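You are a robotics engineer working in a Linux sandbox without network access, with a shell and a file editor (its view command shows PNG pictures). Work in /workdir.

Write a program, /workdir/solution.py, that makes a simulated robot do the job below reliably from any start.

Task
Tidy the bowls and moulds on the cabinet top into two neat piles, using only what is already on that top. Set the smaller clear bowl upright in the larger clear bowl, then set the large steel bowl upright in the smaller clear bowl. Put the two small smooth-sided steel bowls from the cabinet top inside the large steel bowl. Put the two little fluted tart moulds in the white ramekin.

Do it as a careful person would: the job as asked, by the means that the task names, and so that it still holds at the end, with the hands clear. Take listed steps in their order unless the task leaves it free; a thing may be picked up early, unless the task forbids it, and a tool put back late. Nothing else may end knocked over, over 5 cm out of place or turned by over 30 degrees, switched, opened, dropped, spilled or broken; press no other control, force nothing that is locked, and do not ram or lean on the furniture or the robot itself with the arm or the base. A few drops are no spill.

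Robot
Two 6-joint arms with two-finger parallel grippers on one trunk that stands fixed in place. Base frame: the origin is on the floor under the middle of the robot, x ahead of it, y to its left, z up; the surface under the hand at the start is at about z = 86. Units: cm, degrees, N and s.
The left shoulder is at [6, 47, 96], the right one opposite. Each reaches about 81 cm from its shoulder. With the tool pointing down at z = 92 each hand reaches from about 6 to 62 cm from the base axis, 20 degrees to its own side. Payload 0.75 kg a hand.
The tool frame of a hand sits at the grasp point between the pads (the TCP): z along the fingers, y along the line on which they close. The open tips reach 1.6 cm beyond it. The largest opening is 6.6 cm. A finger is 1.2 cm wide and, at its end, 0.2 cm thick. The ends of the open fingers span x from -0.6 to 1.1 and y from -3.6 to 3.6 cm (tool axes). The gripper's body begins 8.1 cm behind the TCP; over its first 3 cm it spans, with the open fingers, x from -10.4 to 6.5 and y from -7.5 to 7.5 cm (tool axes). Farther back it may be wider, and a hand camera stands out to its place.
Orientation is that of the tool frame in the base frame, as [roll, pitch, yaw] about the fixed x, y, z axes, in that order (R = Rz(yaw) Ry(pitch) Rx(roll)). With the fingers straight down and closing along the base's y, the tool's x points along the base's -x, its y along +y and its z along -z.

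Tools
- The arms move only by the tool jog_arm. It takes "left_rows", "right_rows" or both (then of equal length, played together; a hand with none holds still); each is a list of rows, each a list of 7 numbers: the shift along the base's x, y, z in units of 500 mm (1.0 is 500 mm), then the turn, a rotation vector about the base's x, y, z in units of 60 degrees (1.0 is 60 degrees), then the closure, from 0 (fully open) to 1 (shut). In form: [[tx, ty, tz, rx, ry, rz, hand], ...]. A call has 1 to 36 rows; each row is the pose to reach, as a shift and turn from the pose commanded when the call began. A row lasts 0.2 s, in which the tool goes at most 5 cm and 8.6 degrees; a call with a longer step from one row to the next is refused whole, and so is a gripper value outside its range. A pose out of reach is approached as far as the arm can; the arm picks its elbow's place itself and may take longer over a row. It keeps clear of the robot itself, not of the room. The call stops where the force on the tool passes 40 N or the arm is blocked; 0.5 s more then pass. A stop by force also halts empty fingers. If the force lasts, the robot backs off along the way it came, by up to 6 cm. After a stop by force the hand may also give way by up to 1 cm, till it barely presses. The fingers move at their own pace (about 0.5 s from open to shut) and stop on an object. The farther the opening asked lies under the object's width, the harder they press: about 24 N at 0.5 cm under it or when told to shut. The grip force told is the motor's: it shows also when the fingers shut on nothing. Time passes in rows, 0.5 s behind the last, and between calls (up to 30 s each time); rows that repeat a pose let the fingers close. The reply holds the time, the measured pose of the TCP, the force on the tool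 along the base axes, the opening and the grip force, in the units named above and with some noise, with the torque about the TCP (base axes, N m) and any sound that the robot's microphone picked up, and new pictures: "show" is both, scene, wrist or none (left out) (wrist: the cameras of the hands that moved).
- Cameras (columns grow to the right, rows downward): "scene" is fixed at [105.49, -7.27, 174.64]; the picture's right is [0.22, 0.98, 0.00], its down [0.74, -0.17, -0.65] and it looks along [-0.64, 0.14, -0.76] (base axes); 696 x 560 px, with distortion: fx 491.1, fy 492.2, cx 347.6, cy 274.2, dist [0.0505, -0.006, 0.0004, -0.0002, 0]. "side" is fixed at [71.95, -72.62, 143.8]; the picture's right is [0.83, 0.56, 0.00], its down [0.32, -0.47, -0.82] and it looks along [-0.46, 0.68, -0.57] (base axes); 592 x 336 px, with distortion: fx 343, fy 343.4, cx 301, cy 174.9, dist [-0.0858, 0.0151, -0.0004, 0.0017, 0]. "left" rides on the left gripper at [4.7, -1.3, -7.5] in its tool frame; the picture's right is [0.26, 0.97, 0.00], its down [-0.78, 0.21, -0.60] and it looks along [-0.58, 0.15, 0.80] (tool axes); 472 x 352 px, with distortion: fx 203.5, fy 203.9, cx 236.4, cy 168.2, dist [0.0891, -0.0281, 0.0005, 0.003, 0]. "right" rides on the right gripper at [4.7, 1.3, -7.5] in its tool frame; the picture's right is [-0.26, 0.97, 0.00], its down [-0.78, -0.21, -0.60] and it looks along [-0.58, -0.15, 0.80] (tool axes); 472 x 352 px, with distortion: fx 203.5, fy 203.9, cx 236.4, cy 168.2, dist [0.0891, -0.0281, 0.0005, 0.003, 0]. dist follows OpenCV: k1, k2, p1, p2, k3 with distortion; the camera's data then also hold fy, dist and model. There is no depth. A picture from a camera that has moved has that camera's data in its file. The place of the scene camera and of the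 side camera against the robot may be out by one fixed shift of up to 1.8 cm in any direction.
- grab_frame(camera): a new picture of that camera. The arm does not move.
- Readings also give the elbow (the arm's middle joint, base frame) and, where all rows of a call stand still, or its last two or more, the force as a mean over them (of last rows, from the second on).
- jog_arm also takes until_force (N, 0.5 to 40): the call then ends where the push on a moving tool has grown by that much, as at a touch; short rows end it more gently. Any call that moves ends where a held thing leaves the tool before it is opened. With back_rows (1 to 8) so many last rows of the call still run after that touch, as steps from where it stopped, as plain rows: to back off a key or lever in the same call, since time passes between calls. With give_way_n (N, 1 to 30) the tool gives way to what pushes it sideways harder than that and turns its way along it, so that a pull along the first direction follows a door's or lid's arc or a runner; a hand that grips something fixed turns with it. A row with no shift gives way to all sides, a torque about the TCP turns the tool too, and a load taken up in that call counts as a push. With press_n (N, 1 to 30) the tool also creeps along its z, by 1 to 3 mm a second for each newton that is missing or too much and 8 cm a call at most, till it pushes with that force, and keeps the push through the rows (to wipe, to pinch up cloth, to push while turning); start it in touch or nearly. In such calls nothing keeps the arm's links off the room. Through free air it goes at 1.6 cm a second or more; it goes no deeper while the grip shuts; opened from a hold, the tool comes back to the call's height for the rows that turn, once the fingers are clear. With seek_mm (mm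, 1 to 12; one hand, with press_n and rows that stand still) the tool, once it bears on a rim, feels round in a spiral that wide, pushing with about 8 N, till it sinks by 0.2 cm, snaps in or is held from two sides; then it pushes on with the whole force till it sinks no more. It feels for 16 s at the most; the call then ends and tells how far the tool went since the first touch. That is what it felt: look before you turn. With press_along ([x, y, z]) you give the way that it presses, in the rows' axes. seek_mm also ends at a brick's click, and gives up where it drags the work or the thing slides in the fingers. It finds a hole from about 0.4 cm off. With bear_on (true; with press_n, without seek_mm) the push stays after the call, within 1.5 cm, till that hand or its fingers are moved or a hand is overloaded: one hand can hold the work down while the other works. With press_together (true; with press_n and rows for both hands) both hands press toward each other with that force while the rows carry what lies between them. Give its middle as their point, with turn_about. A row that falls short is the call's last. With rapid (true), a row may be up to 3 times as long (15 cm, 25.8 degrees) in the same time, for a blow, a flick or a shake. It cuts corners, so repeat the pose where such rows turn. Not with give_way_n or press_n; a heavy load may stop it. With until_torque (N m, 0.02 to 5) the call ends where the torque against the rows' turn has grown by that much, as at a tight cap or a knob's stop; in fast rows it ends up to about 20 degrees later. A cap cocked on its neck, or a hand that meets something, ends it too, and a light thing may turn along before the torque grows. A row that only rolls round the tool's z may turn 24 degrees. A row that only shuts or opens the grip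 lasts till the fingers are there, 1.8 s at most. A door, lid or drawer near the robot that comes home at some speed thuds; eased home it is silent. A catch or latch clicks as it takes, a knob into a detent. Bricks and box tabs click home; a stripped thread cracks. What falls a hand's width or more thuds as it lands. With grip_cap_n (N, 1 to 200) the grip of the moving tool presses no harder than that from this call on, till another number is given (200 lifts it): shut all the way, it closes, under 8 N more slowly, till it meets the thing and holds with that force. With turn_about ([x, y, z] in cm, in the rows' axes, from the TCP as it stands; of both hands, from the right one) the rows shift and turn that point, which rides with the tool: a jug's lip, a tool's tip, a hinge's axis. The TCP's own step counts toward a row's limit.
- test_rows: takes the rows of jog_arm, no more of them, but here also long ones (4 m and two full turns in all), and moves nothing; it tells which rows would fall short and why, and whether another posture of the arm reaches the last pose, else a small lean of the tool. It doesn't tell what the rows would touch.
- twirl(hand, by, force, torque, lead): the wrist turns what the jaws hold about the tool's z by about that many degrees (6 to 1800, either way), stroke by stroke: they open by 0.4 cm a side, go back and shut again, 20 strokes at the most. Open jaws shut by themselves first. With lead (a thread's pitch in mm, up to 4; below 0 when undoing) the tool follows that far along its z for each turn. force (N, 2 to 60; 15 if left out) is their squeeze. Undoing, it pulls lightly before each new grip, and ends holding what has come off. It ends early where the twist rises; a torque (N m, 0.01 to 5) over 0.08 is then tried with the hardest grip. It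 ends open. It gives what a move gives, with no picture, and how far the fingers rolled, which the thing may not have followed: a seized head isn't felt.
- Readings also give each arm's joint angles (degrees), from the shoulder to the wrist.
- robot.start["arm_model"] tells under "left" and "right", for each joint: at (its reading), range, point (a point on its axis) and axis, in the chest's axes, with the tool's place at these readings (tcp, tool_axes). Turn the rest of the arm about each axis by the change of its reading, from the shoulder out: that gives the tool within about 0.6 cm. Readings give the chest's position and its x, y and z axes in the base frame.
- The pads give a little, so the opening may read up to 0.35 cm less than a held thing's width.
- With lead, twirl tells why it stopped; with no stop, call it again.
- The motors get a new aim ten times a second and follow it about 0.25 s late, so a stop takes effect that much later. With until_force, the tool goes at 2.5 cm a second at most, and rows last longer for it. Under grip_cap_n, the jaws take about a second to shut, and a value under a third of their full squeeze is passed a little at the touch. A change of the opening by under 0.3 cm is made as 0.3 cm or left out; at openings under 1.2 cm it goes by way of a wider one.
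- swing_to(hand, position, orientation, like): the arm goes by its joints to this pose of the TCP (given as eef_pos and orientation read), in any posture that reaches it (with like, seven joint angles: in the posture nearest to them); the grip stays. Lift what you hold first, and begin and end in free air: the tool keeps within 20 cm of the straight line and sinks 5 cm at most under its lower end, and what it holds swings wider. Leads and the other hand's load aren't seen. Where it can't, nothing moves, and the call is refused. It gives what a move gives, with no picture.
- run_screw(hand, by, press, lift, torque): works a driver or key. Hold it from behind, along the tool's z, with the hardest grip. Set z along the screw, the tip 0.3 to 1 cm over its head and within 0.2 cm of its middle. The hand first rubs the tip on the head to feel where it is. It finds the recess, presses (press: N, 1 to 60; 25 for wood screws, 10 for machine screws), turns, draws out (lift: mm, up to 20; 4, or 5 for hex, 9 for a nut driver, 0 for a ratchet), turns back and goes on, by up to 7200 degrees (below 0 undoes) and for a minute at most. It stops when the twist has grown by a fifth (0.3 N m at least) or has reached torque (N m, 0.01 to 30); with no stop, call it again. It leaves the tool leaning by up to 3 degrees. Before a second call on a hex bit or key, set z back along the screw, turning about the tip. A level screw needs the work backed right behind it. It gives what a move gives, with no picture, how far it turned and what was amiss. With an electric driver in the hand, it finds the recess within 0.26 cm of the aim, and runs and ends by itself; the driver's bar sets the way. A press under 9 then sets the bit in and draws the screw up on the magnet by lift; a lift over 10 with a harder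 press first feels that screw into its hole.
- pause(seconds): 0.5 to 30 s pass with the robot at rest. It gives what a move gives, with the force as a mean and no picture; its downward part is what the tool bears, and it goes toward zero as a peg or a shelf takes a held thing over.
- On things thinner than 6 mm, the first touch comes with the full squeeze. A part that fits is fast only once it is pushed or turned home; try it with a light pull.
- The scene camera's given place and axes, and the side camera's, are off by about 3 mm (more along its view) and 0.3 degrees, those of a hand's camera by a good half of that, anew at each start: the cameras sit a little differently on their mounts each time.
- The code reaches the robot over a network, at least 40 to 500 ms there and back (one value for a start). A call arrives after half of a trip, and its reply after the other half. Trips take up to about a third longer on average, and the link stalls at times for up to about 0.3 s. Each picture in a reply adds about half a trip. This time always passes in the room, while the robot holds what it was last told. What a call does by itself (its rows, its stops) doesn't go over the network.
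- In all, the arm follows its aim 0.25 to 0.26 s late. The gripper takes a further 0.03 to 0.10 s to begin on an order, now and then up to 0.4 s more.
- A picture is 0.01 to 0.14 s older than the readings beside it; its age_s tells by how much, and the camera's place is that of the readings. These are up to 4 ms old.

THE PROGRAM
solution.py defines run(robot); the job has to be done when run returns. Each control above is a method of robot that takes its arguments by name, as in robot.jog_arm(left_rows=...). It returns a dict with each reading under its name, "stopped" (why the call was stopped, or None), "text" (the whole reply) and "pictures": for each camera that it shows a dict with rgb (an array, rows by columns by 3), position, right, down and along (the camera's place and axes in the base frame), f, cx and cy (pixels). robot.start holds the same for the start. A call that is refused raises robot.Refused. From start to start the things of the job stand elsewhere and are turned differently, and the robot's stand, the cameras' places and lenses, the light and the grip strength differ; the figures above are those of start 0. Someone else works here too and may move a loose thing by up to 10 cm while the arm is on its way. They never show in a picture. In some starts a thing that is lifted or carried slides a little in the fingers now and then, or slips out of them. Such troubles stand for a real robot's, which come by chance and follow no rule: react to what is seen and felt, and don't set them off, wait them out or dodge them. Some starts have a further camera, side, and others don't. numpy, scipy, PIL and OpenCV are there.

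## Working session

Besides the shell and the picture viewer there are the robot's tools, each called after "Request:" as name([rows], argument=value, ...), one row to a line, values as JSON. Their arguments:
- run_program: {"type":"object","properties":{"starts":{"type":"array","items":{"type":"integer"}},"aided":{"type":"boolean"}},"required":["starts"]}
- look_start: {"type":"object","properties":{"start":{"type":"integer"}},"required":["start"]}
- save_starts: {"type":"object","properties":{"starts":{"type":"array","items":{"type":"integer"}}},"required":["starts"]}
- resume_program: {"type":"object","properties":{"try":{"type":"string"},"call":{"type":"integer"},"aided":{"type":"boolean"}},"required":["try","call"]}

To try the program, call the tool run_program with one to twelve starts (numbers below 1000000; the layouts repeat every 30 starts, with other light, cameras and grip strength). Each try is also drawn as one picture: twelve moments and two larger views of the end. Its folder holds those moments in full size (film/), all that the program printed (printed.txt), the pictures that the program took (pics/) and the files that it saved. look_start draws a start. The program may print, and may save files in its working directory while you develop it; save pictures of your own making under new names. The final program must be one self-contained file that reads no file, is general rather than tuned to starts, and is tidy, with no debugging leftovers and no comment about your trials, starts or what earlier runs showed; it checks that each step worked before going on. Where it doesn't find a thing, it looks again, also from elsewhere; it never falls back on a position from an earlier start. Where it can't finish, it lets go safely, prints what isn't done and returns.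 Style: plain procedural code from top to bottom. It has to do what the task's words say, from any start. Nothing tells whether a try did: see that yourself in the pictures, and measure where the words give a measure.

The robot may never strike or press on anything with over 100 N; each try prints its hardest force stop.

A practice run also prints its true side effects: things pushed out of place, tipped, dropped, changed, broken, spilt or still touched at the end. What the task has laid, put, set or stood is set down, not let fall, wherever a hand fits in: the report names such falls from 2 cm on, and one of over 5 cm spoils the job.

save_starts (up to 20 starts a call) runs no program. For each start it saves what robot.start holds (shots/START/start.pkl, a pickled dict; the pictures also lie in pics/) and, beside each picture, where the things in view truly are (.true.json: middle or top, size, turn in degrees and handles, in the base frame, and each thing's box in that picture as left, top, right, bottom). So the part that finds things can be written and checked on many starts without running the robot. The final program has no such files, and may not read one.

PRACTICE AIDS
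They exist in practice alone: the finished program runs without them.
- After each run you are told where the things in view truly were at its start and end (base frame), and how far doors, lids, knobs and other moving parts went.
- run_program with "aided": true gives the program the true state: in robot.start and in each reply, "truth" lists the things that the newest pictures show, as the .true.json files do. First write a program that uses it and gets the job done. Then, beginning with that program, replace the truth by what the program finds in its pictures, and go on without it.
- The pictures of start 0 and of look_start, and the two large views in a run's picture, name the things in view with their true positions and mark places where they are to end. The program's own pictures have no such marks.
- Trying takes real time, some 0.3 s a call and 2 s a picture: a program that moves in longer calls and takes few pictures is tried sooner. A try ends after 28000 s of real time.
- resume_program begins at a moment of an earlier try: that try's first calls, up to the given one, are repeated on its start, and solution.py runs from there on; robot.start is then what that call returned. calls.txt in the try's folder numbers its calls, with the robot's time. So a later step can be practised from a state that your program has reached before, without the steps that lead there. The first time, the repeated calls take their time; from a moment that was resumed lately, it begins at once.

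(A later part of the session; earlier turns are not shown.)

Request:
run_program(starts=[132,133,134,135,136,137,138,139,140,141,142,143], aided=false)

```text
start 132: the program ran to its end; ended at 284 s after 189 calls; force stops 0; side effects: none; picture: runs/014_start132/film.png
truly, at the start (base frame, cm): clear bowl middle [63.0, 31.1, 89.4], turned -46.0 degrees; glass bowl top [53.0, 3.0, 86.4], turned 90.0 degrees; issue bowl middle [61.8, -19.8, 89.0], turned -25.0 degrees; glass bowl top [63.0, 31.1, 86.4], turned -46.0 degrees; small steel bowl middle [33.0, 13.7, 87.7], turned -170.0 degrees; store bowl top [61.8, -19.8, 86.4], turned -25.0 degrees; small steel bowl middle [37.0, 26.3, 87.7], turned -106.0 degrees; tart mould middle [33.3, 2.3, 87.4], turned -159.0 degrees; ramekin top [36.3, -9.1, 86.4], turned 117.0 degrees; tart mould middle [34.3, -19.4, 87.4], turned -178.0 degrees; ramekin middle [36.2, -8.9, 88.5], turned 117.0 degrees; clear bowl middle [53.0, 3.0, 90.0], turned 90.0 degrees; baking cabinet drawer five middle [44.9, 1.0, 71.1], slid to 0.0 (shut 0.0, open 36.8)
truly, at the end (base frame, cm): clear bowl middle [53.2, 3.3, 89.8], turned -57.0 degrees; glass bowl top [53.0, 3.3, 86.4], turned 87.0 degrees; issue bowl middle [53.2, 3.5, 89.8], turned -42.0 degrees; glass bowl top [53.2, 3.3, 86.8], turned -57.0 degrees; small steel bowl middle [53.2, 3.5, 88.9], turned -122.0 degrees; store bowl top [53.2, 3.5, 87.2], turned -42.0 degrees; small steel bowl middle [53.2, 3.5, 92.0], turned -112.0 degrees; tart mould middle [36.1, -9.2, 89.3], turned -161.0 degrees; ramekin top [36.3, -9.1, 86.4], turned 118.0 degrees; tart mould middle [36.1, -9.2, 87.8], turned -142.0 degrees; tea towel middle [57.1, -49.9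, 86.1], its own corners [[74.8, -70.7, 86.1], [71.7, -28.4, 86.1], [40.1, -29.7, 86.1], [43.2, -72.0, 86.2]], 100% lying open; baking cabinet drawer nine middle [44.9, -41.0, 71.1], slid to 0.0 (shut 0.0, open 36.8)
truly, parts that move: baking cabinet drawer five slides from 0 (shut) to 368 (open) mm: 0 at the start, 0 to 0 on the way, 0 at the end; baking cabinet drawer one slides from 0 (shut) to 368 (open) mm: 0 at the start, 0 to 0 on the way, 0 at the end; baking cabinet drawer nine slides from 0 (shut) to 368 (open) mm: 0 at the start, 0 to 0 on the way, 0 at the end; baking cabinet drawer six slides from 0 (shut) to 368 (open) mm: 0 at the start, 0 to 0 on the way, 0 at the end

start 133: the program ran to its end; ended at 256 s after 164 calls; force stops 0; side effects: none; picture: runs/014_start133/film.png
truly, at the start (base frame, cm): clear bowl middle [68.9, 24.0, 89.4], turned -59.0 degrees; glass bowl top [57.5, 0.9, 86.4], turned -90.0 degrees; issue bowl middle [54.4, -19.2, 89.0], turned -7.0 degrees; glass bowl top [68.9, 24.0, 86.4], turned -59.0 degrees; small steel bowl middle [40.1, 19.3, 87.7], turned 119.0 degrees; store bowl top [54.4, -19.2, 86.4], turned -7.0 degrees; small steel bowl middle [38.8, 33.6, 87.7], turned 85.0 degrees; tart mould middle [41.2, 7.9, 87.4], turned -75.0 degrees; ramekin top [39.2, -11.3, 86.4], turned -152.0 degrees; tart mould middle [37.8, -29.4, 87.4], turned 3.0 degrees; ramekin middle [39.0, -11.4, 88.5], turned -152.0 degrees; clear bowl middle [57.5, 0.9, 90.0], turned -90.0 degrees
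truly, at the end (base frame, cm): clear bowl middle [56.4, 1.1, 89.8], turned -58.0 degrees; glass bowl top [56.6, 0.8, 86.4], turned -91.0 degrees; issue bowl middle [56.5, 1.4, 89.8], turned 4.0 degrees; glass bowl top [56.4, 1.1, 86.8], turned -58.0 degrees; small steel bowl middle [56.6, 1.6, 88.9], turned 70.0 degrees; store bowl top [56.5, 1.4, 87.2], turned 4.0 degrees; small steel bowl middle [56.9, 1.7, 92.1], turned 49.0 degrees; tart mould middle [38.5, -12.0, 89.7], turned -92.0 degrees; ramekin top [38.7, -11.8, 86.4], turned -153.0 degrees; tart mould middle [38.7, -11.9, 87.8], turned 13.0 degrees; ramekin middle [38.5, -11.9, 88.5], turned -153.0 degrees
truly, parts that move: baking cabinet drawer five slides from 0 (shut) to 368 (open) mm: 0 at the start, 0 to 0 on the way, 0 at the end; baking cabinet drawer one slides from 0 (shut) to 368 (open) mm: 0 at the start, 0 to 0 on the way, 0 at the end; baking cabinet drawer nine slides from 0 (shut) to 368 (open) mm: 0 at the start, 0 to 0 on the way, 0 at the end; baking cabinet drawer two slides from 0 (shut) to 368 (open) mm: 0 at the start, 0 to 0 on the way, 0 at the end; baking cabinet drawer ten slides from 0 (shut) to 368 (open) mm: 0 at the start, 0 to 0 on the way, 0 at the end

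start 134: the program ran to its end; ended at 279 s after 172 calls; force stops 0; side effects: none; picture: runs/014_start134/film.png
truly, at the start (base frame, cm): clear bowl middle [54.7, 23.9, 89.4], turned 166.0 degrees; glass bowl top [53.0, -2.0, 86.4], turned 90.0 degrees; issue bowl middle [51.7, -20.3, 89.0], turned 90.0 degrees; glass bowl top [54.7, 23.9, 86.4], turned 166.0 degrees; small steel bowl middle [36.2, 10.1, 87.7], turned 111.0 degrees; store bowl top [51.7, -20.3, 86.4], turned 90.0 degrees; small steel bowl middle [36.5, 28.3, 87.7], turned 9.0 degrees; tart mould middle [32.1, -1.1, 87.4], turned -67.0 degrees; ramekin top [33.1, -21.9, 86.4], turned 5.0 degrees; tart mould middle [36.4, -35.5, 87.4], turned -179.0 degrees; ramekin middle [33.3, -21.9, 88.5], turned 5.0 degrees; clear bowl middle [53.0, -2.0, 90.0], turned 90.0 degrees; baking cabinet drawer five middle [44.9, -4.0, 71.1], slid to 0.0 (shut 0.0, open 36.8)
truly, at the end (base frame, cm): clear bowl middle [52.8, -2.3, 89.8], turned 115.0 degrees; glass bowl top [53.0, -2.1, 86.4], turned 90.0 degrees; issue bowl middle [52.8, -2.1, 89.8], turned 105.0 degrees; glass bowl top [52.8, -2.3, 86.8], turned 115.0 degrees; small steel bowl middle [53.0, -1.9, 88.9], turned 64.0 degrees; store bowl top [52.8, -2.1, 87.2], turned 105.0 degrees; small steel bowl middle [53.0, -2.2, 92.1], turned -38.0 degrees; tart mould middle [32.9, -22.2, 89.5], turned -81.0 degrees; ramekin top [32.8, -22.2, 86.4], turned 5.0 degrees; tart mould middle [32.9, -22.2, 87.8], turned -166.0 degrees; ramekin middle [33.0, -22.1, 88.5], turned 5.0 degrees; tea towel middle [57.1, -54.9, 86.1], its own corners [[74.8, -75.7, 86.1], [71.7, -33.5, 86.1], [40.1, -34.8, 86.1], [43.2, -77.0, 86.2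]], 100% lying open; baking cabinet drawer nine middle [44.9, -46.0, 71.1], slid to 0.0 (shut 0.0, open 36.8)
truly, parts that move: baking cabinet drawer five slides from 0 (shut) to 368 (open) mm: 0 at the start, 0 to 0 on the way, 0 at the end; baking cabinet drawer nine slides from 0 (shut) to 368 (open) mm: 0 at the start, 0 to 0 on the way, 0 at the end; baking cabinet drawer one slides from 0 (shut) to 368 (open) mm: 0 at the start, 0 to 0 on the way, 0 at the end

start 135: the program ran to its end; ended at 290 s after 202 calls; force stops 0; side effects: none; picture: runs/014_start135/film.png
truly, at the start (base frame, cm): clear bowl middle [71.8, 20.7, 89.4], turned 10.0 degrees; glass bowl top [58.0, -2.0, 86.4], turned 90.0 degrees; issue bowl middle [65.4, -21.9, 89.0], turned 177.0 degrees; glass bowl top [71.8, 20.7, 86.4], turned 10.0 degrees; small steel bowl middle [39.1, 7.4, 87.7], turned 88.0 degrees; store bowl top [65.4, -21.9, 86.4], turned 177.0 degrees; small steel bowl middle [37.7, 29.9, 87.7], turned -150.0 degrees; tart mould middle [42.1, -3.9, 87.4], turned 48.0 degrees; tart mould middle [37.6, -28.1, 87.4], turned -118.0 degrees; ramekin middle [49.7, -24.6, 88.5], turned -43.0 degrees; clear bowl middle [58.0, -2.0, 90.0], turned 90.0 degrees
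truly, at the end (base frame, cm): clear bowl middle [56.2, -2.3, 89.8], turned 25.0 degrees; glass bowl top [56.5, -2.3, 86.4], turned 90.0 degrees; issue bowl middle [55.8, -2.5, 89.8], turned -173.0 degrees; glass bowl top [56.2, -2.3, 86.8], turned 25.0 degrees; small steel bowl middle [55.9, -2.5, 88.9], turned -3.0 degrees; store bowl top [55.8, -2.5, 87.2], turned -173.0 degrees; small steel bowl middle [55.6, -2.5, 92.1], turned 166.0 degrees; tart mould middle [48.4, -24.5, 89.3], turned 38.0 degrees; ramekin top [48.6, -24.7, 86.4], turned -40.0 degrees; tart mould middle [48.4, -24.5, 87.8], turned -133.0 degrees; ramekin middle [48.7, -24.8, 88.5], turned -40.0 degrees; tea towel middle [62.1, -54.9, 86.1], its own corners [[79.8, -75.7, 86.1], [76.7, -33.5, 86.1], [45.1, -34.8, 86.1], [48.2, -77.0, 86.2]], 100% lying open
truly, parts that move: baking cabinet drawer one slides from 0 (shut) to 368 (open) mm: 0 at the start, 0 to 0 on the way, 0 at the end; baking cabinet drawer five slides from 0 (shut) to 368 (open) mm: 0 at the start, 0 to 0 on the way, 0 at the end; baking cabinet drawer nine slides from 0 (shut) to 368 (open) mm: 0 at the start, 0 to 0 on the way, 0 at the end; baking cabinet drawer two slides from 0 (shut) to 368 (open) mm: 0 at the start, 0 to 0 on the way, 0 at the end

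start 136: the program ran to its end; ended at 183 s after 96 calls; force stops 0; side effects: none; picture: runs/014_start136/film.png
truly, at the start (base frame, cm): clear bowl middle [54.3, 31.1, 89.4], turned 22.0 degrees; glass bowl top [58.5, 2.1, 86.4], turned 177.0 degrees; issue bowl middle [54.6, -19.0, 89.0], turned 71.0 degrees; glass bowl top [54.3, 31.1, 86.4], turned 22.0 degrees; small steel bowl middle [35.4, 14.0, 87.7], turned 16.0 degrees; store bowl top [54.6, -19.0, 86.4], turned 71.0 degrees; small steel bowl middle [35.0, 26.8, 87.7], turned 45.0 degrees; tart mould middle [35.9, 3.5, 87.4], turned 136.0 degrees; ramekin top [33.6, -9.2, 86.4], turned -110.0 degrees; tart mould middle [35.3, -20.5, 87.4], turned 55.0 degrees; ramekin middle [33.5, -9.4, 88.5], turned -110.0 degrees; clear bowl middle [58.5, 2.1, 90.0], turned 177.0 degrees; baking cabinet drawer five middle [44.9, 1.0, 71.1], slid to 0.0 (shut 0.0, open 36.8)
truly, at the end (base frame, cm): clear bowl middle [54.3, 31.1, 89.4], turned 22.0 degrees; glass bowl top [58.5, 2.1, 86.4], turned 177.0 degrees; issue bowl middle [54.6, -19.0, 89.0], turned 71.0 degrees; glass bowl top [54.3, 31.1, 86.4], turned 22.0 degrees; small steel bowl middle [35.4, 14.0, 87.7], turned 16.0 degrees; store bowl top [54.6, -19.0, 86.4], turned 71.0 degrees; small steel bowl middle [35.0, 26.8, 87.7], turned 45.0 degrees; tart mould middle [33.2, -9.7, 89.3], turned 134.0 degrees; ramekin top [33.2, -9.6, 86.4], turned -110.0 degrees; tart mould middle [33.2, -9.7, 87.8], turned 75.0 degrees; tea towel middle [57.1, -49.9, 86.1], its own corners [[74.8, -70.7, 86.1], [71.7, -28.5, 86.1], [40.1, -29.8, 86.1], [43.2, -72.0, 86.2]], 100% lying open; ramekin middle [33.1, -9.8, 88.5], turned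 -110.0 degrees; baking cabinet drawer nine middle [44.9, -41.0, 71.1], slid to 0.0 (shut 0.0, open 36.8)
truly, parts that move: baking cabinet drawer five slides from 0 (shut) to 368 (open) mm: 0 at the start, 0 to 0 on the way, 0 at the end; baking cabinet drawer one slides from 0 (shut) to 368 (open) mm: 0 at the start, 0 to 0 on the way, 0 at the end; baking cabinet drawer nine slides from 0 (shut) to 368 (open) mm: 0 at the start, 0 to 0 on the way, 0 at the end
Not done: a smaller clear bowl is not in the pile on the larger clear bowl.
Not done: a large steel bowl is not in the pile on the larger clear bowl.
Not done: a small steel bowl is not in the pile on the larger clear bowl.
Not done: a small steel bowl is not in the pile on the larger clear bowl.

start 137: the program ran to its end; ended at 268 s after 198 calls; force stops 0; side effects: none; picture: runs/014_start137/film.png
truly, at the start (base frame, cm): clear bowl middle [55.9, 20.5, 89.4], turned 101.0 degrees; glass bowl top [54.5, -3.9, 86.4], turned 4.0 degrees; issue bowl middle [61.1, -24.6, 89.0], turned -173.0 degrees; glass bowl top [55.9, 20.5, 86.4], turned 101.0 degrees; small steel bowl middle [35.5, 3.6, 87.7], turned 83.0 degrees; store bowl top [61.1, -24.6, 86.4], turned -173.0 degrees; small steel bowl middle [35.3, 16.8, 87.7], turned -129.0 degrees; tart mould middle [38.4, -6.8, 87.4], turned -75.0 degrees; ramekin top [36.1, -17.3, 86.4], turned 65.0 degrees; tart mould middle [48.4, -26.3, 87.4], turned 101.0 degrees; ramekin middle [36.2, -17.1, 88.5], turned 65.0 degrees; clear bowl middle [54.5, -3.9, 90.0], turned 4.0 degrees; baking cabinet drawer five middle [44.9, -4.0, 71.1], slid to 0.0 (shut 0.0, open 36.8)
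truly, at the end (base frame, cm): clear bowl middle [54.3, -4.1, 89.8], turned 61.0 degrees; glass bowl top [54.4, -4.2, 86.4], turned 7.0 degrees; issue bowl middle [54.1, -4.4, 89.8], turned -149.0 degrees; glass bowl top [54.3, -4.1, 86.8], turned 61.0 degrees; small steel bowl middle [54.0, -4.1, 88.9], turned 118.0 degrees; store bowl top [54.1, -4.4, 87.2], turned -149.0 degrees; small steel bowl middle [54.0, -4.3, 92.0], turned -180.0 degrees; tart mould middle [35.0, -17.3, 87.8], turned 154.0 degrees; ramekin top [35.0, -17.0, 86.4], turned 66.0 degrees; tart mould middle [35.0, -17.3, 89.4], turned -55.0 degrees; ramekin middle [35.1, -16.9, 88.5], turned 66.0 degrees; tea towel middle [57.1, -54.9, 86.1], its own corners [[74.8, -75.7, 86.1], [71.7, -33.4, 86.1], [40.1, -34.7, 86.1], [43.2, -77.0, 86.2]], 100% lying open; baking cabinet drawer nine middle [44.9, -46.0, 71.1], slid to 0.0 (shut 0.0, open 36.8)
truly, parts that move: baking cabinet drawer five slides from 0 (shut) to 368 (open) mm: 0 at the start, 0 to 0 on the way, 0 at the end; baking cabinet drawer one slides from 0 (shut) to 368 (open) mm: 0 at the start, 0 to 0 on the way, 0 at the end; baking cabinet drawer nine slides from 0 (shut) to 368 (open) mm: 0 at the start, 0 to 0 on the way, 0 at the end; baking cabinet drawer two slides from 0 (shut) to 368 (open) mm: 0 at the start, 0 to 0 on the way, 0 at the end; baking cabinet drawer six slides from 0 (shut) to 368 (open) mm: 0 at the start, 0 to 0 on the way, 0 at the end

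start 138: the program ran to its end; ended at 279 s after 196 calls; force stops 0; side effects: none; picture: runs/014_start138/film.png
truly, at the start (base frame, cm): clear bowl middle [66.7, 28.5, 89.4], turned -126.0 degrees; glass bowl top [53.0, 3.0, 86.4], turned 90.0 degrees; issue bowl middle [58.7, -19.3, 89.0], turned 62.0 degrees; glass bowl top [66.7, 28.5, 86.4], turned -126.0 degrees; small steel bowl middle [36.0, 11.5, 87.7], turned 47.0 degrees; store bowl top [58.7, -19.3, 86.4], turned 62.0 degrees; small steel bowl middle [40.2, 25.5, 87.7], turned -125.0 degrees; tart mould middle [32.3, -0.1, 87.4], turned 69.0 degrees; ramekin top [36.0, -10.0, 86.4], turned 90.0 degrees; tart mould middle [34.0, -21.0, 87.4], turned 28.0 degrees; ramekin middle [36.0, -9.8, 88.5], turned 90.0 degrees; clear bowl middle [53.0, 3.0, 90.0], turned 90.0 degrees
truly, at the end (base frame, cm): clear bowl middle [52.7, 2.7, 89.8], turned -129.0 degrees; glass bowl top [52.7, 3.0, 86.4], turned 89.0 degrees; issue bowl middle [52.3, 2.9, 89.8], turned 63.0 degrees; small steel bowl middle [52.4, 3.1, 88.9], turned 73.0 degrees; small steel bowl middle [52.2, 2.6, 92.1], turned -131.0 degrees; tart mould middle [35.6, -10.5, 87.8], turned 61.0 degrees; ramekin top [35.6, -10.4, 86.4], turned 89.0 degrees; tart mould middle [35.6, -10.5, 89.3], turned -2.0 degrees; tea towel middle [57.1, -49.9, 86.1], its own corners [[74.8, -70.7, 86.1], [71.7, -28.4, 86.1], [40.1, -29.7, 86.1], [43.2, -72.0, 86.2]], 100% lying open; ramekin middle [35.6, -10.2, 88.5], turned 89.0 degrees; baking cabinet drawer nine middle [44.9, -41.0, 71.1], slid to 0.0 (shut 0.0, open 36.8)
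truly, parts that move: baking cabinet drawer one slides from 0 (shut) to 368 (open) mm: 0 at the start, 0 to 0 on the way, 0 at the end; baking cabinet drawer nine slides from 0 (shut) to 368 (open) mm: 0 at the start, 0 to 0 on the way, 0 at the end; baking cabinet drawer five slides from 0 (shut) to 368 (open) mm: 0 at the start, 0 to 0 on the way, 0 at the end; baking cabinet drawer two slides from 0 (shut) to 368 (open) mm: 0 at the start, 0 to 0 on the way, 0 at the end; baking cabinet drawer six slides from 0 (shut) to 368 (open) mm: 0 at the start, 0 to 0 on the way, 0 at the end

start 139: the program ran to its end; ended at 315 s after 197 calls; force stops 0; side effects: none; picture: runs/014_start139/film.png
truly, at the start (base frame, cm): clear bowl middle [62.4, 19.5, 89.4], turned -177.0 degrees; glass bowl top [53.0, -2.0, 86.4], turned 90.0 degrees; issue bowl middle [56.8, -24.1, 89.0], turned -58.0 degrees; glass bowl top [62.4, 19.5, 86.4], turned -177.0 degrees; small steel bowl middle [33.0, 9.1, 87.7], turned 4.0 degrees; store bowl top [56.8, -24.1, 86.4], turned -58.0 degrees; small steel bowl middle [37.3, 34.0, 87.7], turned -91.0 degrees; tart mould middle [33.6, -1.7, 87.4], turned -14.0 degrees; ramekin top [33.5, -12.4, 86.4], turned 89.0 degrees; tart mould middle [40.3, -26.3, 87.4], turned 114.0 degrees; ramekin middle [33.5, -12.2, 88.5], turned 89.0 degrees; clear bowl middle [53.0, -2.0, 90.0], turned 90.0 degrees; baking cabinet drawer five middle [44.9, -4.0, 71.1], slid to 0.0 (shut 0.0, open 36.8)
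truly, at the end (base frame, cm): clear bowl middle [52.4, -1.8, 89.8], turned 119.0 degrees; glass bowl top [52.8, -1.9, 86.4], turned 84.0 degrees; issue bowl middle [52.4, -1.8, 89.8], turned -57.0 degrees; glass bowl top [52.4, -1.8, 86.8], turned 119.0 degrees; small steel bowl middle [52.5, -2.1, 88.9], turned -65.0 degrees; store bowl top [52.4, -1.8, 87.2], turned -57.0 degrees; small steel bowl middle [52.5, -2.2, 92.1], turned -90.0 degrees; tart mould middle [33.5, -12.1, 87.8], turned -108.0 degrees; ramekin top [33.7, -12.0, 86.4], turned 87.0 degrees; tart mould middle [33.6, -11.9, 89.6], turned 125.0 degrees; tea towel middle [57.1, -54.9, 86.1], its own corners [[74.8, -75.7, 86.1], [71.7, -33.4, 86.1], [40.1, -34.7, 86.1], [43.2, -77.0, 86.2]], 100% lying open; ramekin middle [33.7, -11.8, 88.5], turned 87.0 degrees; baking cabinet drawer nine middle [44.9, -46.0, 71.1], slid to 0.0 (shut 0.0, open 36.8)
truly, parts that move: baking cabinet drawer five slides from 0 (shut) to 368 (open) mm: 0 at the start, 0 to 0 on the way, 0 at the end; baking cabinet drawer nine slides from 0 (shut) to 368 (open) mm: 0 at the start, 0 to 0 on the way, 0 at the end; baking cabinet drawer one slides from 0 (shut) to 368 (open) mm: 0 at the start, 0 to 0 on the way, 0 at the end; baking cabinet drawer two slides from 0 (shut) to 368 (open) mm: 0 at the start, 0 to 0 on the way, 0 at the end; baking cabinet drawer six slides from 0 (shut) to 368 (open) mm: 0 at the start, 0 to 0 on the way, 0 at the end

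start 140: the program ran to its end; ended at 298 s after 220 calls; force stops 0; side effects: none; picture: runs/014_start140/film.png
truly, at the start (base frame, cm): clear bowl middle [63.0, 37.8, 89.4], turned 124.0 degrees; glass bowl top [65.1, 9.3, 86.4], turned 123.0 degrees; issue bowl middle [58.6, -15.3, 89.0], turned -79.0 degrees; glass bowl top [63.0, 37.8, 86.4], turned 124.0 degrees; small steel bowl middle [33.9, 21.8, 87.7], turned -19.0 degrees; store bowl top [58.6, -15.3, 86.4], turned -79.0 degrees; small steel bowl middle [34.8, 35.0, 87.7], turned 120.0 degrees; tart mould middle [33.2, 5.3, 87.4], turned 166.0 degrees; ramekin top [44.0, 1.1, 86.4], turned 77.0 degrees; tart mould middle [37.9, -19.0, 87.4], turned -115.0 degrees; ramekin middle [44.0, 1.3, 88.5], turned 77.0 degrees; baking cabinet drawer five middle [44.9, 6.0, 71.1], slid to 0.0 (shut 0.0, open 36.8); clear bowl middle [65.1, 9.3, 90.0], turned 123.0 degrees
truly, at the end (base frame, cm): clear bowl middle [64.9, 7.6, 89.8], turned 96.0 degrees; issue bowl middle [65.0, 7.5, 89.8], turned -59.0 degrees; small steel bowl middle [65.0, 7.3, 88.9], turned -67.0 degrees; small steel bowl middle [65.0, 7.7, 92.0], turned 99.0 degrees; tart mould middle [43.9, 1.1, 87.8], turned 147.0 degrees; ramekin top [43.8, 1.2, 86.4], turned 77.0 degrees; tart mould middle [43.8, 1.0, 89.7], turned -98.0 degrees; tea towel middle [57.1, -44.9, 86.1], its own corners [[74.8, -65.7, 86.1], [71.7, -23.5, 86.1], [40.1, -24.8, 86.1], [43.2, -67.0, 86.2]], 100% lying open
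truly, parts that move: baking cabinet drawer five slides from 0 (shut) to 368 (open) mm: 0 at the start, 0 to 0 on the way, 0 at the end; baking cabinet drawer one slides from 0 (shut) to 368 (open) mm: 0 at the start, 0 to 0 on the way, 0 at the end; baking cabinet drawer nine slides from 0 (shut) to 368 (open) mm: 0 at the start, 0 to 0 on the way, 0 at the end; baking cabinet drawer six slides from 0 (shut) to 368 (open) mm: 0 at the start, 0 to 0 on the way, 0 at the end; baking cabinet drawer two slides from 0 (shut) to 368 (open) mm: 0 at the start, 0 to 0 on the way, 0 at the end

start 141: the program ran to its end; ended at 365 s after 281 calls; force stops 0; side effects: none; picture: runs/014_start141/film.png
truly, at the start (base frame, cm): clear bowl middle [63.9, 16.5, 89.4], turned -29.0 degrees; glass bowl top [63.6, -7.6, 86.4], turned 85.0 degrees; issue bowl middle [61.6, -27.5, 89.0], turned -9.0 degrees; glass bowl top [63.9, 16.5, 86.4], turned -29.0 degrees; small steel bowl middle [40.0, 1.8, 87.7], turned -57.0 degrees; store bowl top [61.6, -27.5, 86.4], turned -9.0 degrees; small steel bowl middle [44.2, 23.1, 87.7], turned 98.0 degrees; tart mould middle [38.3, -10.5, 87.4], turned -82.0 degrees; ramekin top [44.6, -19.9, 86.4], turned -79.0 degrees; tart mould middle [38.9, -42.4, 87.4], turned 163.0 degrees; ramekin middle [44.6, -20.1, 88.5], turned -79.0 degrees; clear bowl middle [63.6, -7.6, 90.0], turned 85.0 degrees
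truly, at the end (base frame, cm): clear bowl middle [63.5, -7.4, 89.8], turned -71.0 degrees; issue bowl middle [63.4, -7.7, 89.8], turned -10.0 degrees; small steel bowl middle [63.5, -7.9, 88.9], turned -39.0 degrees; small steel bowl middle [63.5, -7.5, 92.1], turned 43.0 degrees; tart mould middle [44.2, -20.4, 87.8], turned -139.0 degrees; ramekin top [44.2, -20.2, 86.4], turned -78.0 degrees; tart mould middle [44.0, -20.6, 89.8], turned 172.0 degrees; ramekin middle [44.2, -20.4, 88.5], turned -78.0 degrees
truly, parts that move: baking cabinet drawer one slides from 0 (shut) to 368 (open) mm: 0 at the start, 0 to 0 on the way, 0 at the end; baking cabinet drawer five slides from 0 (shut) to 368 (open) mm: 0 at the start, 0 to 0 on the way, 0 at the end; baking cabinet drawer two slides from 0 (shut) to 368 (open) mm: 0 at the start, 0 to 0 on the way, 0 at the end; baking cabinet drawer six slides from 0 (shut) to 368 (open) mm: 0 at the start, 0 to 0 on the way, 0 at the end; baking cabinet drawer nine slides from 0 (shut) to 368 (open) mm: 0 at the start, 0 to 0 on the way, 0 at the end; baking cabinet drawer ten slides from 0 (shut) to 368 (open) mm: 0 at the start, 0 to 0 on the way, 0 at the end

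start 142: the program ran to its end; ended at 353 s after 215 calls; force stops 0; side effects: none; picture: runs/014_start142/film.png
truly, at the start (base frame, cm): clear bowl middle [55.3, 28.9, 89.4], turned 45.0 degrees; glass bowl top [60.3, 3.7, 86.4], turned -81.0 degrees; issue bowl middle [63.3, -16.8, 89.0], turned -172.0 degrees; glass bowl top [55.3, 28.9, 86.4], turned 45.0 degrees; small steel bowl middle [36.0, 21.0, 87.7], turned 144.0 degrees; store bowl top [63.3, -16.8, 86.4], turned -172.0 degrees; small steel bowl middle [34.1, 33.8, 87.7], turned -96.0 degrees; tart mould middle [35.3, -0.7, 87.4], turned -73.0 degrees; ramekin top [33.6, -11.4, 86.4], turned 175.0 degrees; tart mould middle [43.3, -16.7, 87.4], turned 177.0 degrees; ramekin middle [33.4, -11.4, 88.5], turned 175.0 degrees; clear bowl middle [60.3, 3.7, 90.0], turned -81.0 degrees; baking cabinet drawer five middle [44.9, 1.0, 71.1], slid to 0.0 (shut 0.0, open 36.8)
truly, at the end (base frame, cm): clear bowl middle [60.8, 4.4, 89.8], turned 39.0 degrees; glass bowl top [60.5, 4.3, 86.4], turned -83.0 degrees; issue bowl middle [61.0, 4.6, 89.8], turned -135.0 degrees; glass bowl top [60.8, 4.4, 86.8], turned 39.0 degrees; small steel bowl middle [61.0, 4.9, 88.9], turned 89.0 degrees; store bowl top [61.0, 4.6, 87.2], turned -135.0 degrees; small steel bowl middle [60.9, 4.5, 92.0], turned -125.0 degrees; tart mould middle [33.7, -11.6, 87.8], turned -35.0 degrees; ramekin top [33.6, -11.6, 86.4], turned 171.0 degrees; tart mould middle [33.7, -11.6, 89.3], turned 142.0 degrees; tea towel middle [57.1, -49.9, 86.1], its own corners [[74.8, -70.7, 86.1], [71.7, -28.5, 86.1], [40.1, -29.8, 86.1], [43.2, -72.0, 86.2]], 100% lying open; ramekin middle [33.4, -11.6, 88.5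], turned 171.0 degrees; baking cabinet drawer nine middle [44.9, -41.0, 71.1], slid to 0.0 (shut 0.0, open 36.8)
truly, parts that move: baking cabinet drawer five slides from 0 (shut) to 368 (open) mm: 0 at the start, 0 to 0 on the way, 0 at the end; baking cabinet drawer one slides from 0 (shut) to 368 (open) mm: 0 at the start, 0 to 0 on the way, 0 at the end; baking cabinet drawer two slides from 0 (shut) to 368 (open) mm: 0 at the start, 0 to 0 on the way, 0 at the end; baking cabinet drawer nine slides from 0 (shut) to 368 (open) mm: 0 at the start, 0 to 0 on the way, 0 at the end

start 143: the program ran to its end; ended at 299 s after 171 calls; force stops 0; side effects: none; picture: runs/014_start143/film.png
truly, at the start (base frame, cm): clear bowl middle [62.9, 25.7, 89.4], turned -178.0 degrees; glass bowl top [53.0, 3.0, 86.4], turned 90.0 degrees; issue bowl middle [55.7, -15.9, 89.0], turned 4.0 degrees; glass bowl top [62.9, 25.7, 86.4], turned -178.0 degrees; small steel bowl middle [32.7, 27.2, 87.7], turned -180.0 degrees; store bowl top [55.7, -15.9, 86.4], turned 4.0 degrees; small steel bowl middle [39.5, 38.3, 87.7], turned -124.0 degrees; tart mould middle [37.5, 9.5, 87.4], turned -116.0 degrees; ramekin top [36.6, -5.0, 86.4], turned -169.0 degrees; tart mould middle [32.3, -19.7, 87.4], turned 103.0 degrees; ramekin middle [36.4, -5.0, 88.5], turned -169.0 degrees; clear bowl middle [53.0, 3.0, 90.0], turned 90.0 degrees; baking cabinet drawer five middle [44.9, 1.0, 71.1], slid to 0.0 (shut 0.0, open 36.8)
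truly, at the end (base frame, cm): clear bowl middle [53.0, 2.8, 89.8], turned -175.0 degrees; glass bowl top [53.0, 3.0, 86.4], turned 90.0 degrees; issue bowl middle [53.3, 3.2, 89.8], turned -3.0 degrees; glass bowl top [53.0, 2.8, 86.8], turned -175.0 degrees; small steel bowl middle [53.2, 3.0, 88.9], turned -141.0 degrees; store bowl top [53.3, 3.2, 87.2], turned -3.0 degrees; small steel bowl middle [53.1, 3.1, 92.1], turned -147.0 degrees; tart mould middle [36.4, -5.1, 87.8], turned -109.0 degrees; ramekin top [36.6, -5.0, 86.4], turned -168.0 degrees; tart mould middle [36.4, -5.1, 89.3], turned 89.0 degrees; tea towel middle [57.1, -49.9, 86.1], its own corners [[74.8, -70.7, 86.1], [71.7, -28.4, 86.1], [40.1, -29.7, 86.1], [43.2, -72.0, 86.2]], 100% lying open
truly, parts that move: baking cabinet drawer five slides from 0 (shut) to 368 (open) mm: 0 at the start, 0 to 0 on the way, 0 at the end; baking cabinet drawer one slides from 0 (shut) to 368 (open) mm: 0 at the start, 0 to 0 on the way, 0 at the end; baking cabinet drawer nine slides from 0 (shut) to 368 (open) mm: 0 at the start, 0 to 0 on the way, 0 at the end
```

```bash
cd /workdir; ls; ls runs | tail -30; ls runs/014_start136 runs/014_start136/pics; cat runs/014_start136/printed.txt; cat runs/014_start136/calls.txt | head -60
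```

```text
__pycache__
an.py
build.py
built.py
cal1.py
cal2.py
cal3.py
cal4.py
camfit.pkl
cup2.py
cup3.py
data.py
desc.py
det.py
dev.py
dev_solution.py
endt.py
fit1.pkl
fit_far.pkl
fit_near.pkl
fr.py
geo.py
hb.py
hb2.py
hb3.py
hb4.py
ins.py
job.py
jv.py
keep
kin.py
logger.py
m2.py
miss.py
mkw.py
mont.py
motion.py
old
pics
pile1.py
play.py
play2.py
play3.py
prof.py
prune.py
push.py
reach.py
runs
sag.pkl
sag.py
sag2.py
seq.py
series.pkl
shift.py
shifts.pkl
shots
sight.py
slips.py
solution.py
start0
summ.py
t_lev.py
t_plan.py
t_plan2.py
tr.py
train.py
train2.py
train3.py
v
vw.py
w_fixed.pkl
w_hand.pkl
w_nested.pkl
weights.py
wfit.pkl
wfit.py
wfit2.pkl
wr.py
012_start74
012_start76
012_start77
012_start78
012_start79
012_start94
013_start120
013_start121
013_start122
013_start123
013_start124
013_start125
013_start126
013_start127
013_start128
013_start129
013_start130
013_start131
014_start132
014_start133
014_start134
014_start135
014_start136
014_start137
014_start138
014_start139
014_start140
014_start141
014_start142
014_start143
runs/014_start136:
calls.txt
film
film.png
pics
printed.txt
solution.py

runs/014_start136/pics:
000_left.json
000_left.png
000_right.json
000_right.png
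000_scene.json
000_scene.png
000_side.json
000_side.png
004_scene.json
004_scene.png
005_scene.json
005_scene.png
006_side.json
006_side.png
007_scene.json
007_scene.png
008_side.json
008_side.png
010_left.json
010_left.png
015_right.json
015_right.png
019_left.json
019_left.png
023_right.json
023_right.png
025_scene.json
025_scene.png
026_side.json
026_side.png
029_left.json
029_left.png
033_right.json
033_right.png
035_scene.json
035_scene.png
036_side.json
036_side.png
039_left.json
039_left.png
043_right.json
043_right.png
046_scene.json
046_scene.png
047_side.json
047_side.png
050_right.json
050_right.png
052_right.json
052_right.png
061_right.json
061_right.png
062_scene.json
062_scene.png
063_side.json
063_side.png
065_right.json
065_right.png
066_scene.json
066_scene.png
067_side.json
067_side.png
073_right.json
073_right.png
074_scene.json
074_scene.png
075_side.json
075_side.png
078_right.json
078_right.png
081_scene.json
081_scene.png
082_side.json
082_side.png
085_right.json
085_right.png
087_right.json
087_right.png
092_right.json
092_right.png
093_scene.json
093_scene.png
094_side.json
094_side.png
096_right.json
096_right.png
097_scene.json
097_scene.png
098_side.json
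098_side.png
106_right.json
106_right.png
107_scene.json
107_scene.png
108_side.json
108_side.png
111_right.json
111_right.png
114_scene.json
114_scene.png
115_side.json
115_side.png
Not done: a smaller clear bowl is not in the pile on the larger clear bowl.
Not done: a large steel bowl is not in the pile on the larger clear bowl.
Not done: a small steel bowl is not in the pile on the larger clear bowl.
Not done: a small steel bowl is not in the pile on the larger clear bowl.
1 3.2 s jog_arm
2 7.1 s jog_arm
3 7.6 s grab_frame
4 9.5 s grab_frame
5 10.1 s grab_frame
6 10.9 s grab_frame
7 11.6 s grab_frame
8 15.7 s jog_arm
9 16.1 s grab_frame
10 19.9 s jog_arm
11 23.6 s jog_arm
12 24.1 s grab_frame
13 28.1 s jog_arm
14 31.7 s jog_arm
15 32.1 s grab_frame
16 36.1 s jog_arm
17 39.8 s jog_arm
18 40.2 s grab_frame
19 44.0 s jog_arm
20 44.5 s grab_frame
21 45.1 s grab_frame
22 49.7 s jog_arm
23 50.2 s grab_frame
24 54.2 s jog_arm
25 58.1 s jog_arm
26 58.5 s grab_frame
27 62.5 s jog_arm
28 62.9 s grab_frame
29 63.6 s grab_frame
30 69.2 s jog_arm
31 69.7 s grab_frame
32 74.2 s jog_arm
33 78.6 s jog_arm
34 79.0 s grab_frame
35 83.7 s jog_arm
36 84.2 s grab_frame
37 84.8 s grab_frame
38 90.7 s jog_arm
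39 91.3 s grab_frame
40 93.7 s jog_arm
41 94.1 s grab_frame
42 95.9 s jog_arm
43 97.5 s jog_arm
44 99.0 s jog_arm
45 101.2 s jog_arm
46 102.8 s jog_arm
47 105.0 s jog_arm
48 105.5 s grab_frame
49 106.2 s grab_frame
50 106.9 s grab_frame
51 110.8 s jog_arm
52 111.3 s grab_frame
53 112.0 s grab_frame
54 112.7 s grab_frame
55 115.6 s jog_arm
56 118.1 s jog_arm
57 119.6 s jog_arm
58 122.2 s jog_arm
59 122.7 s grab_frame
60 123.3 s grab_frame
```

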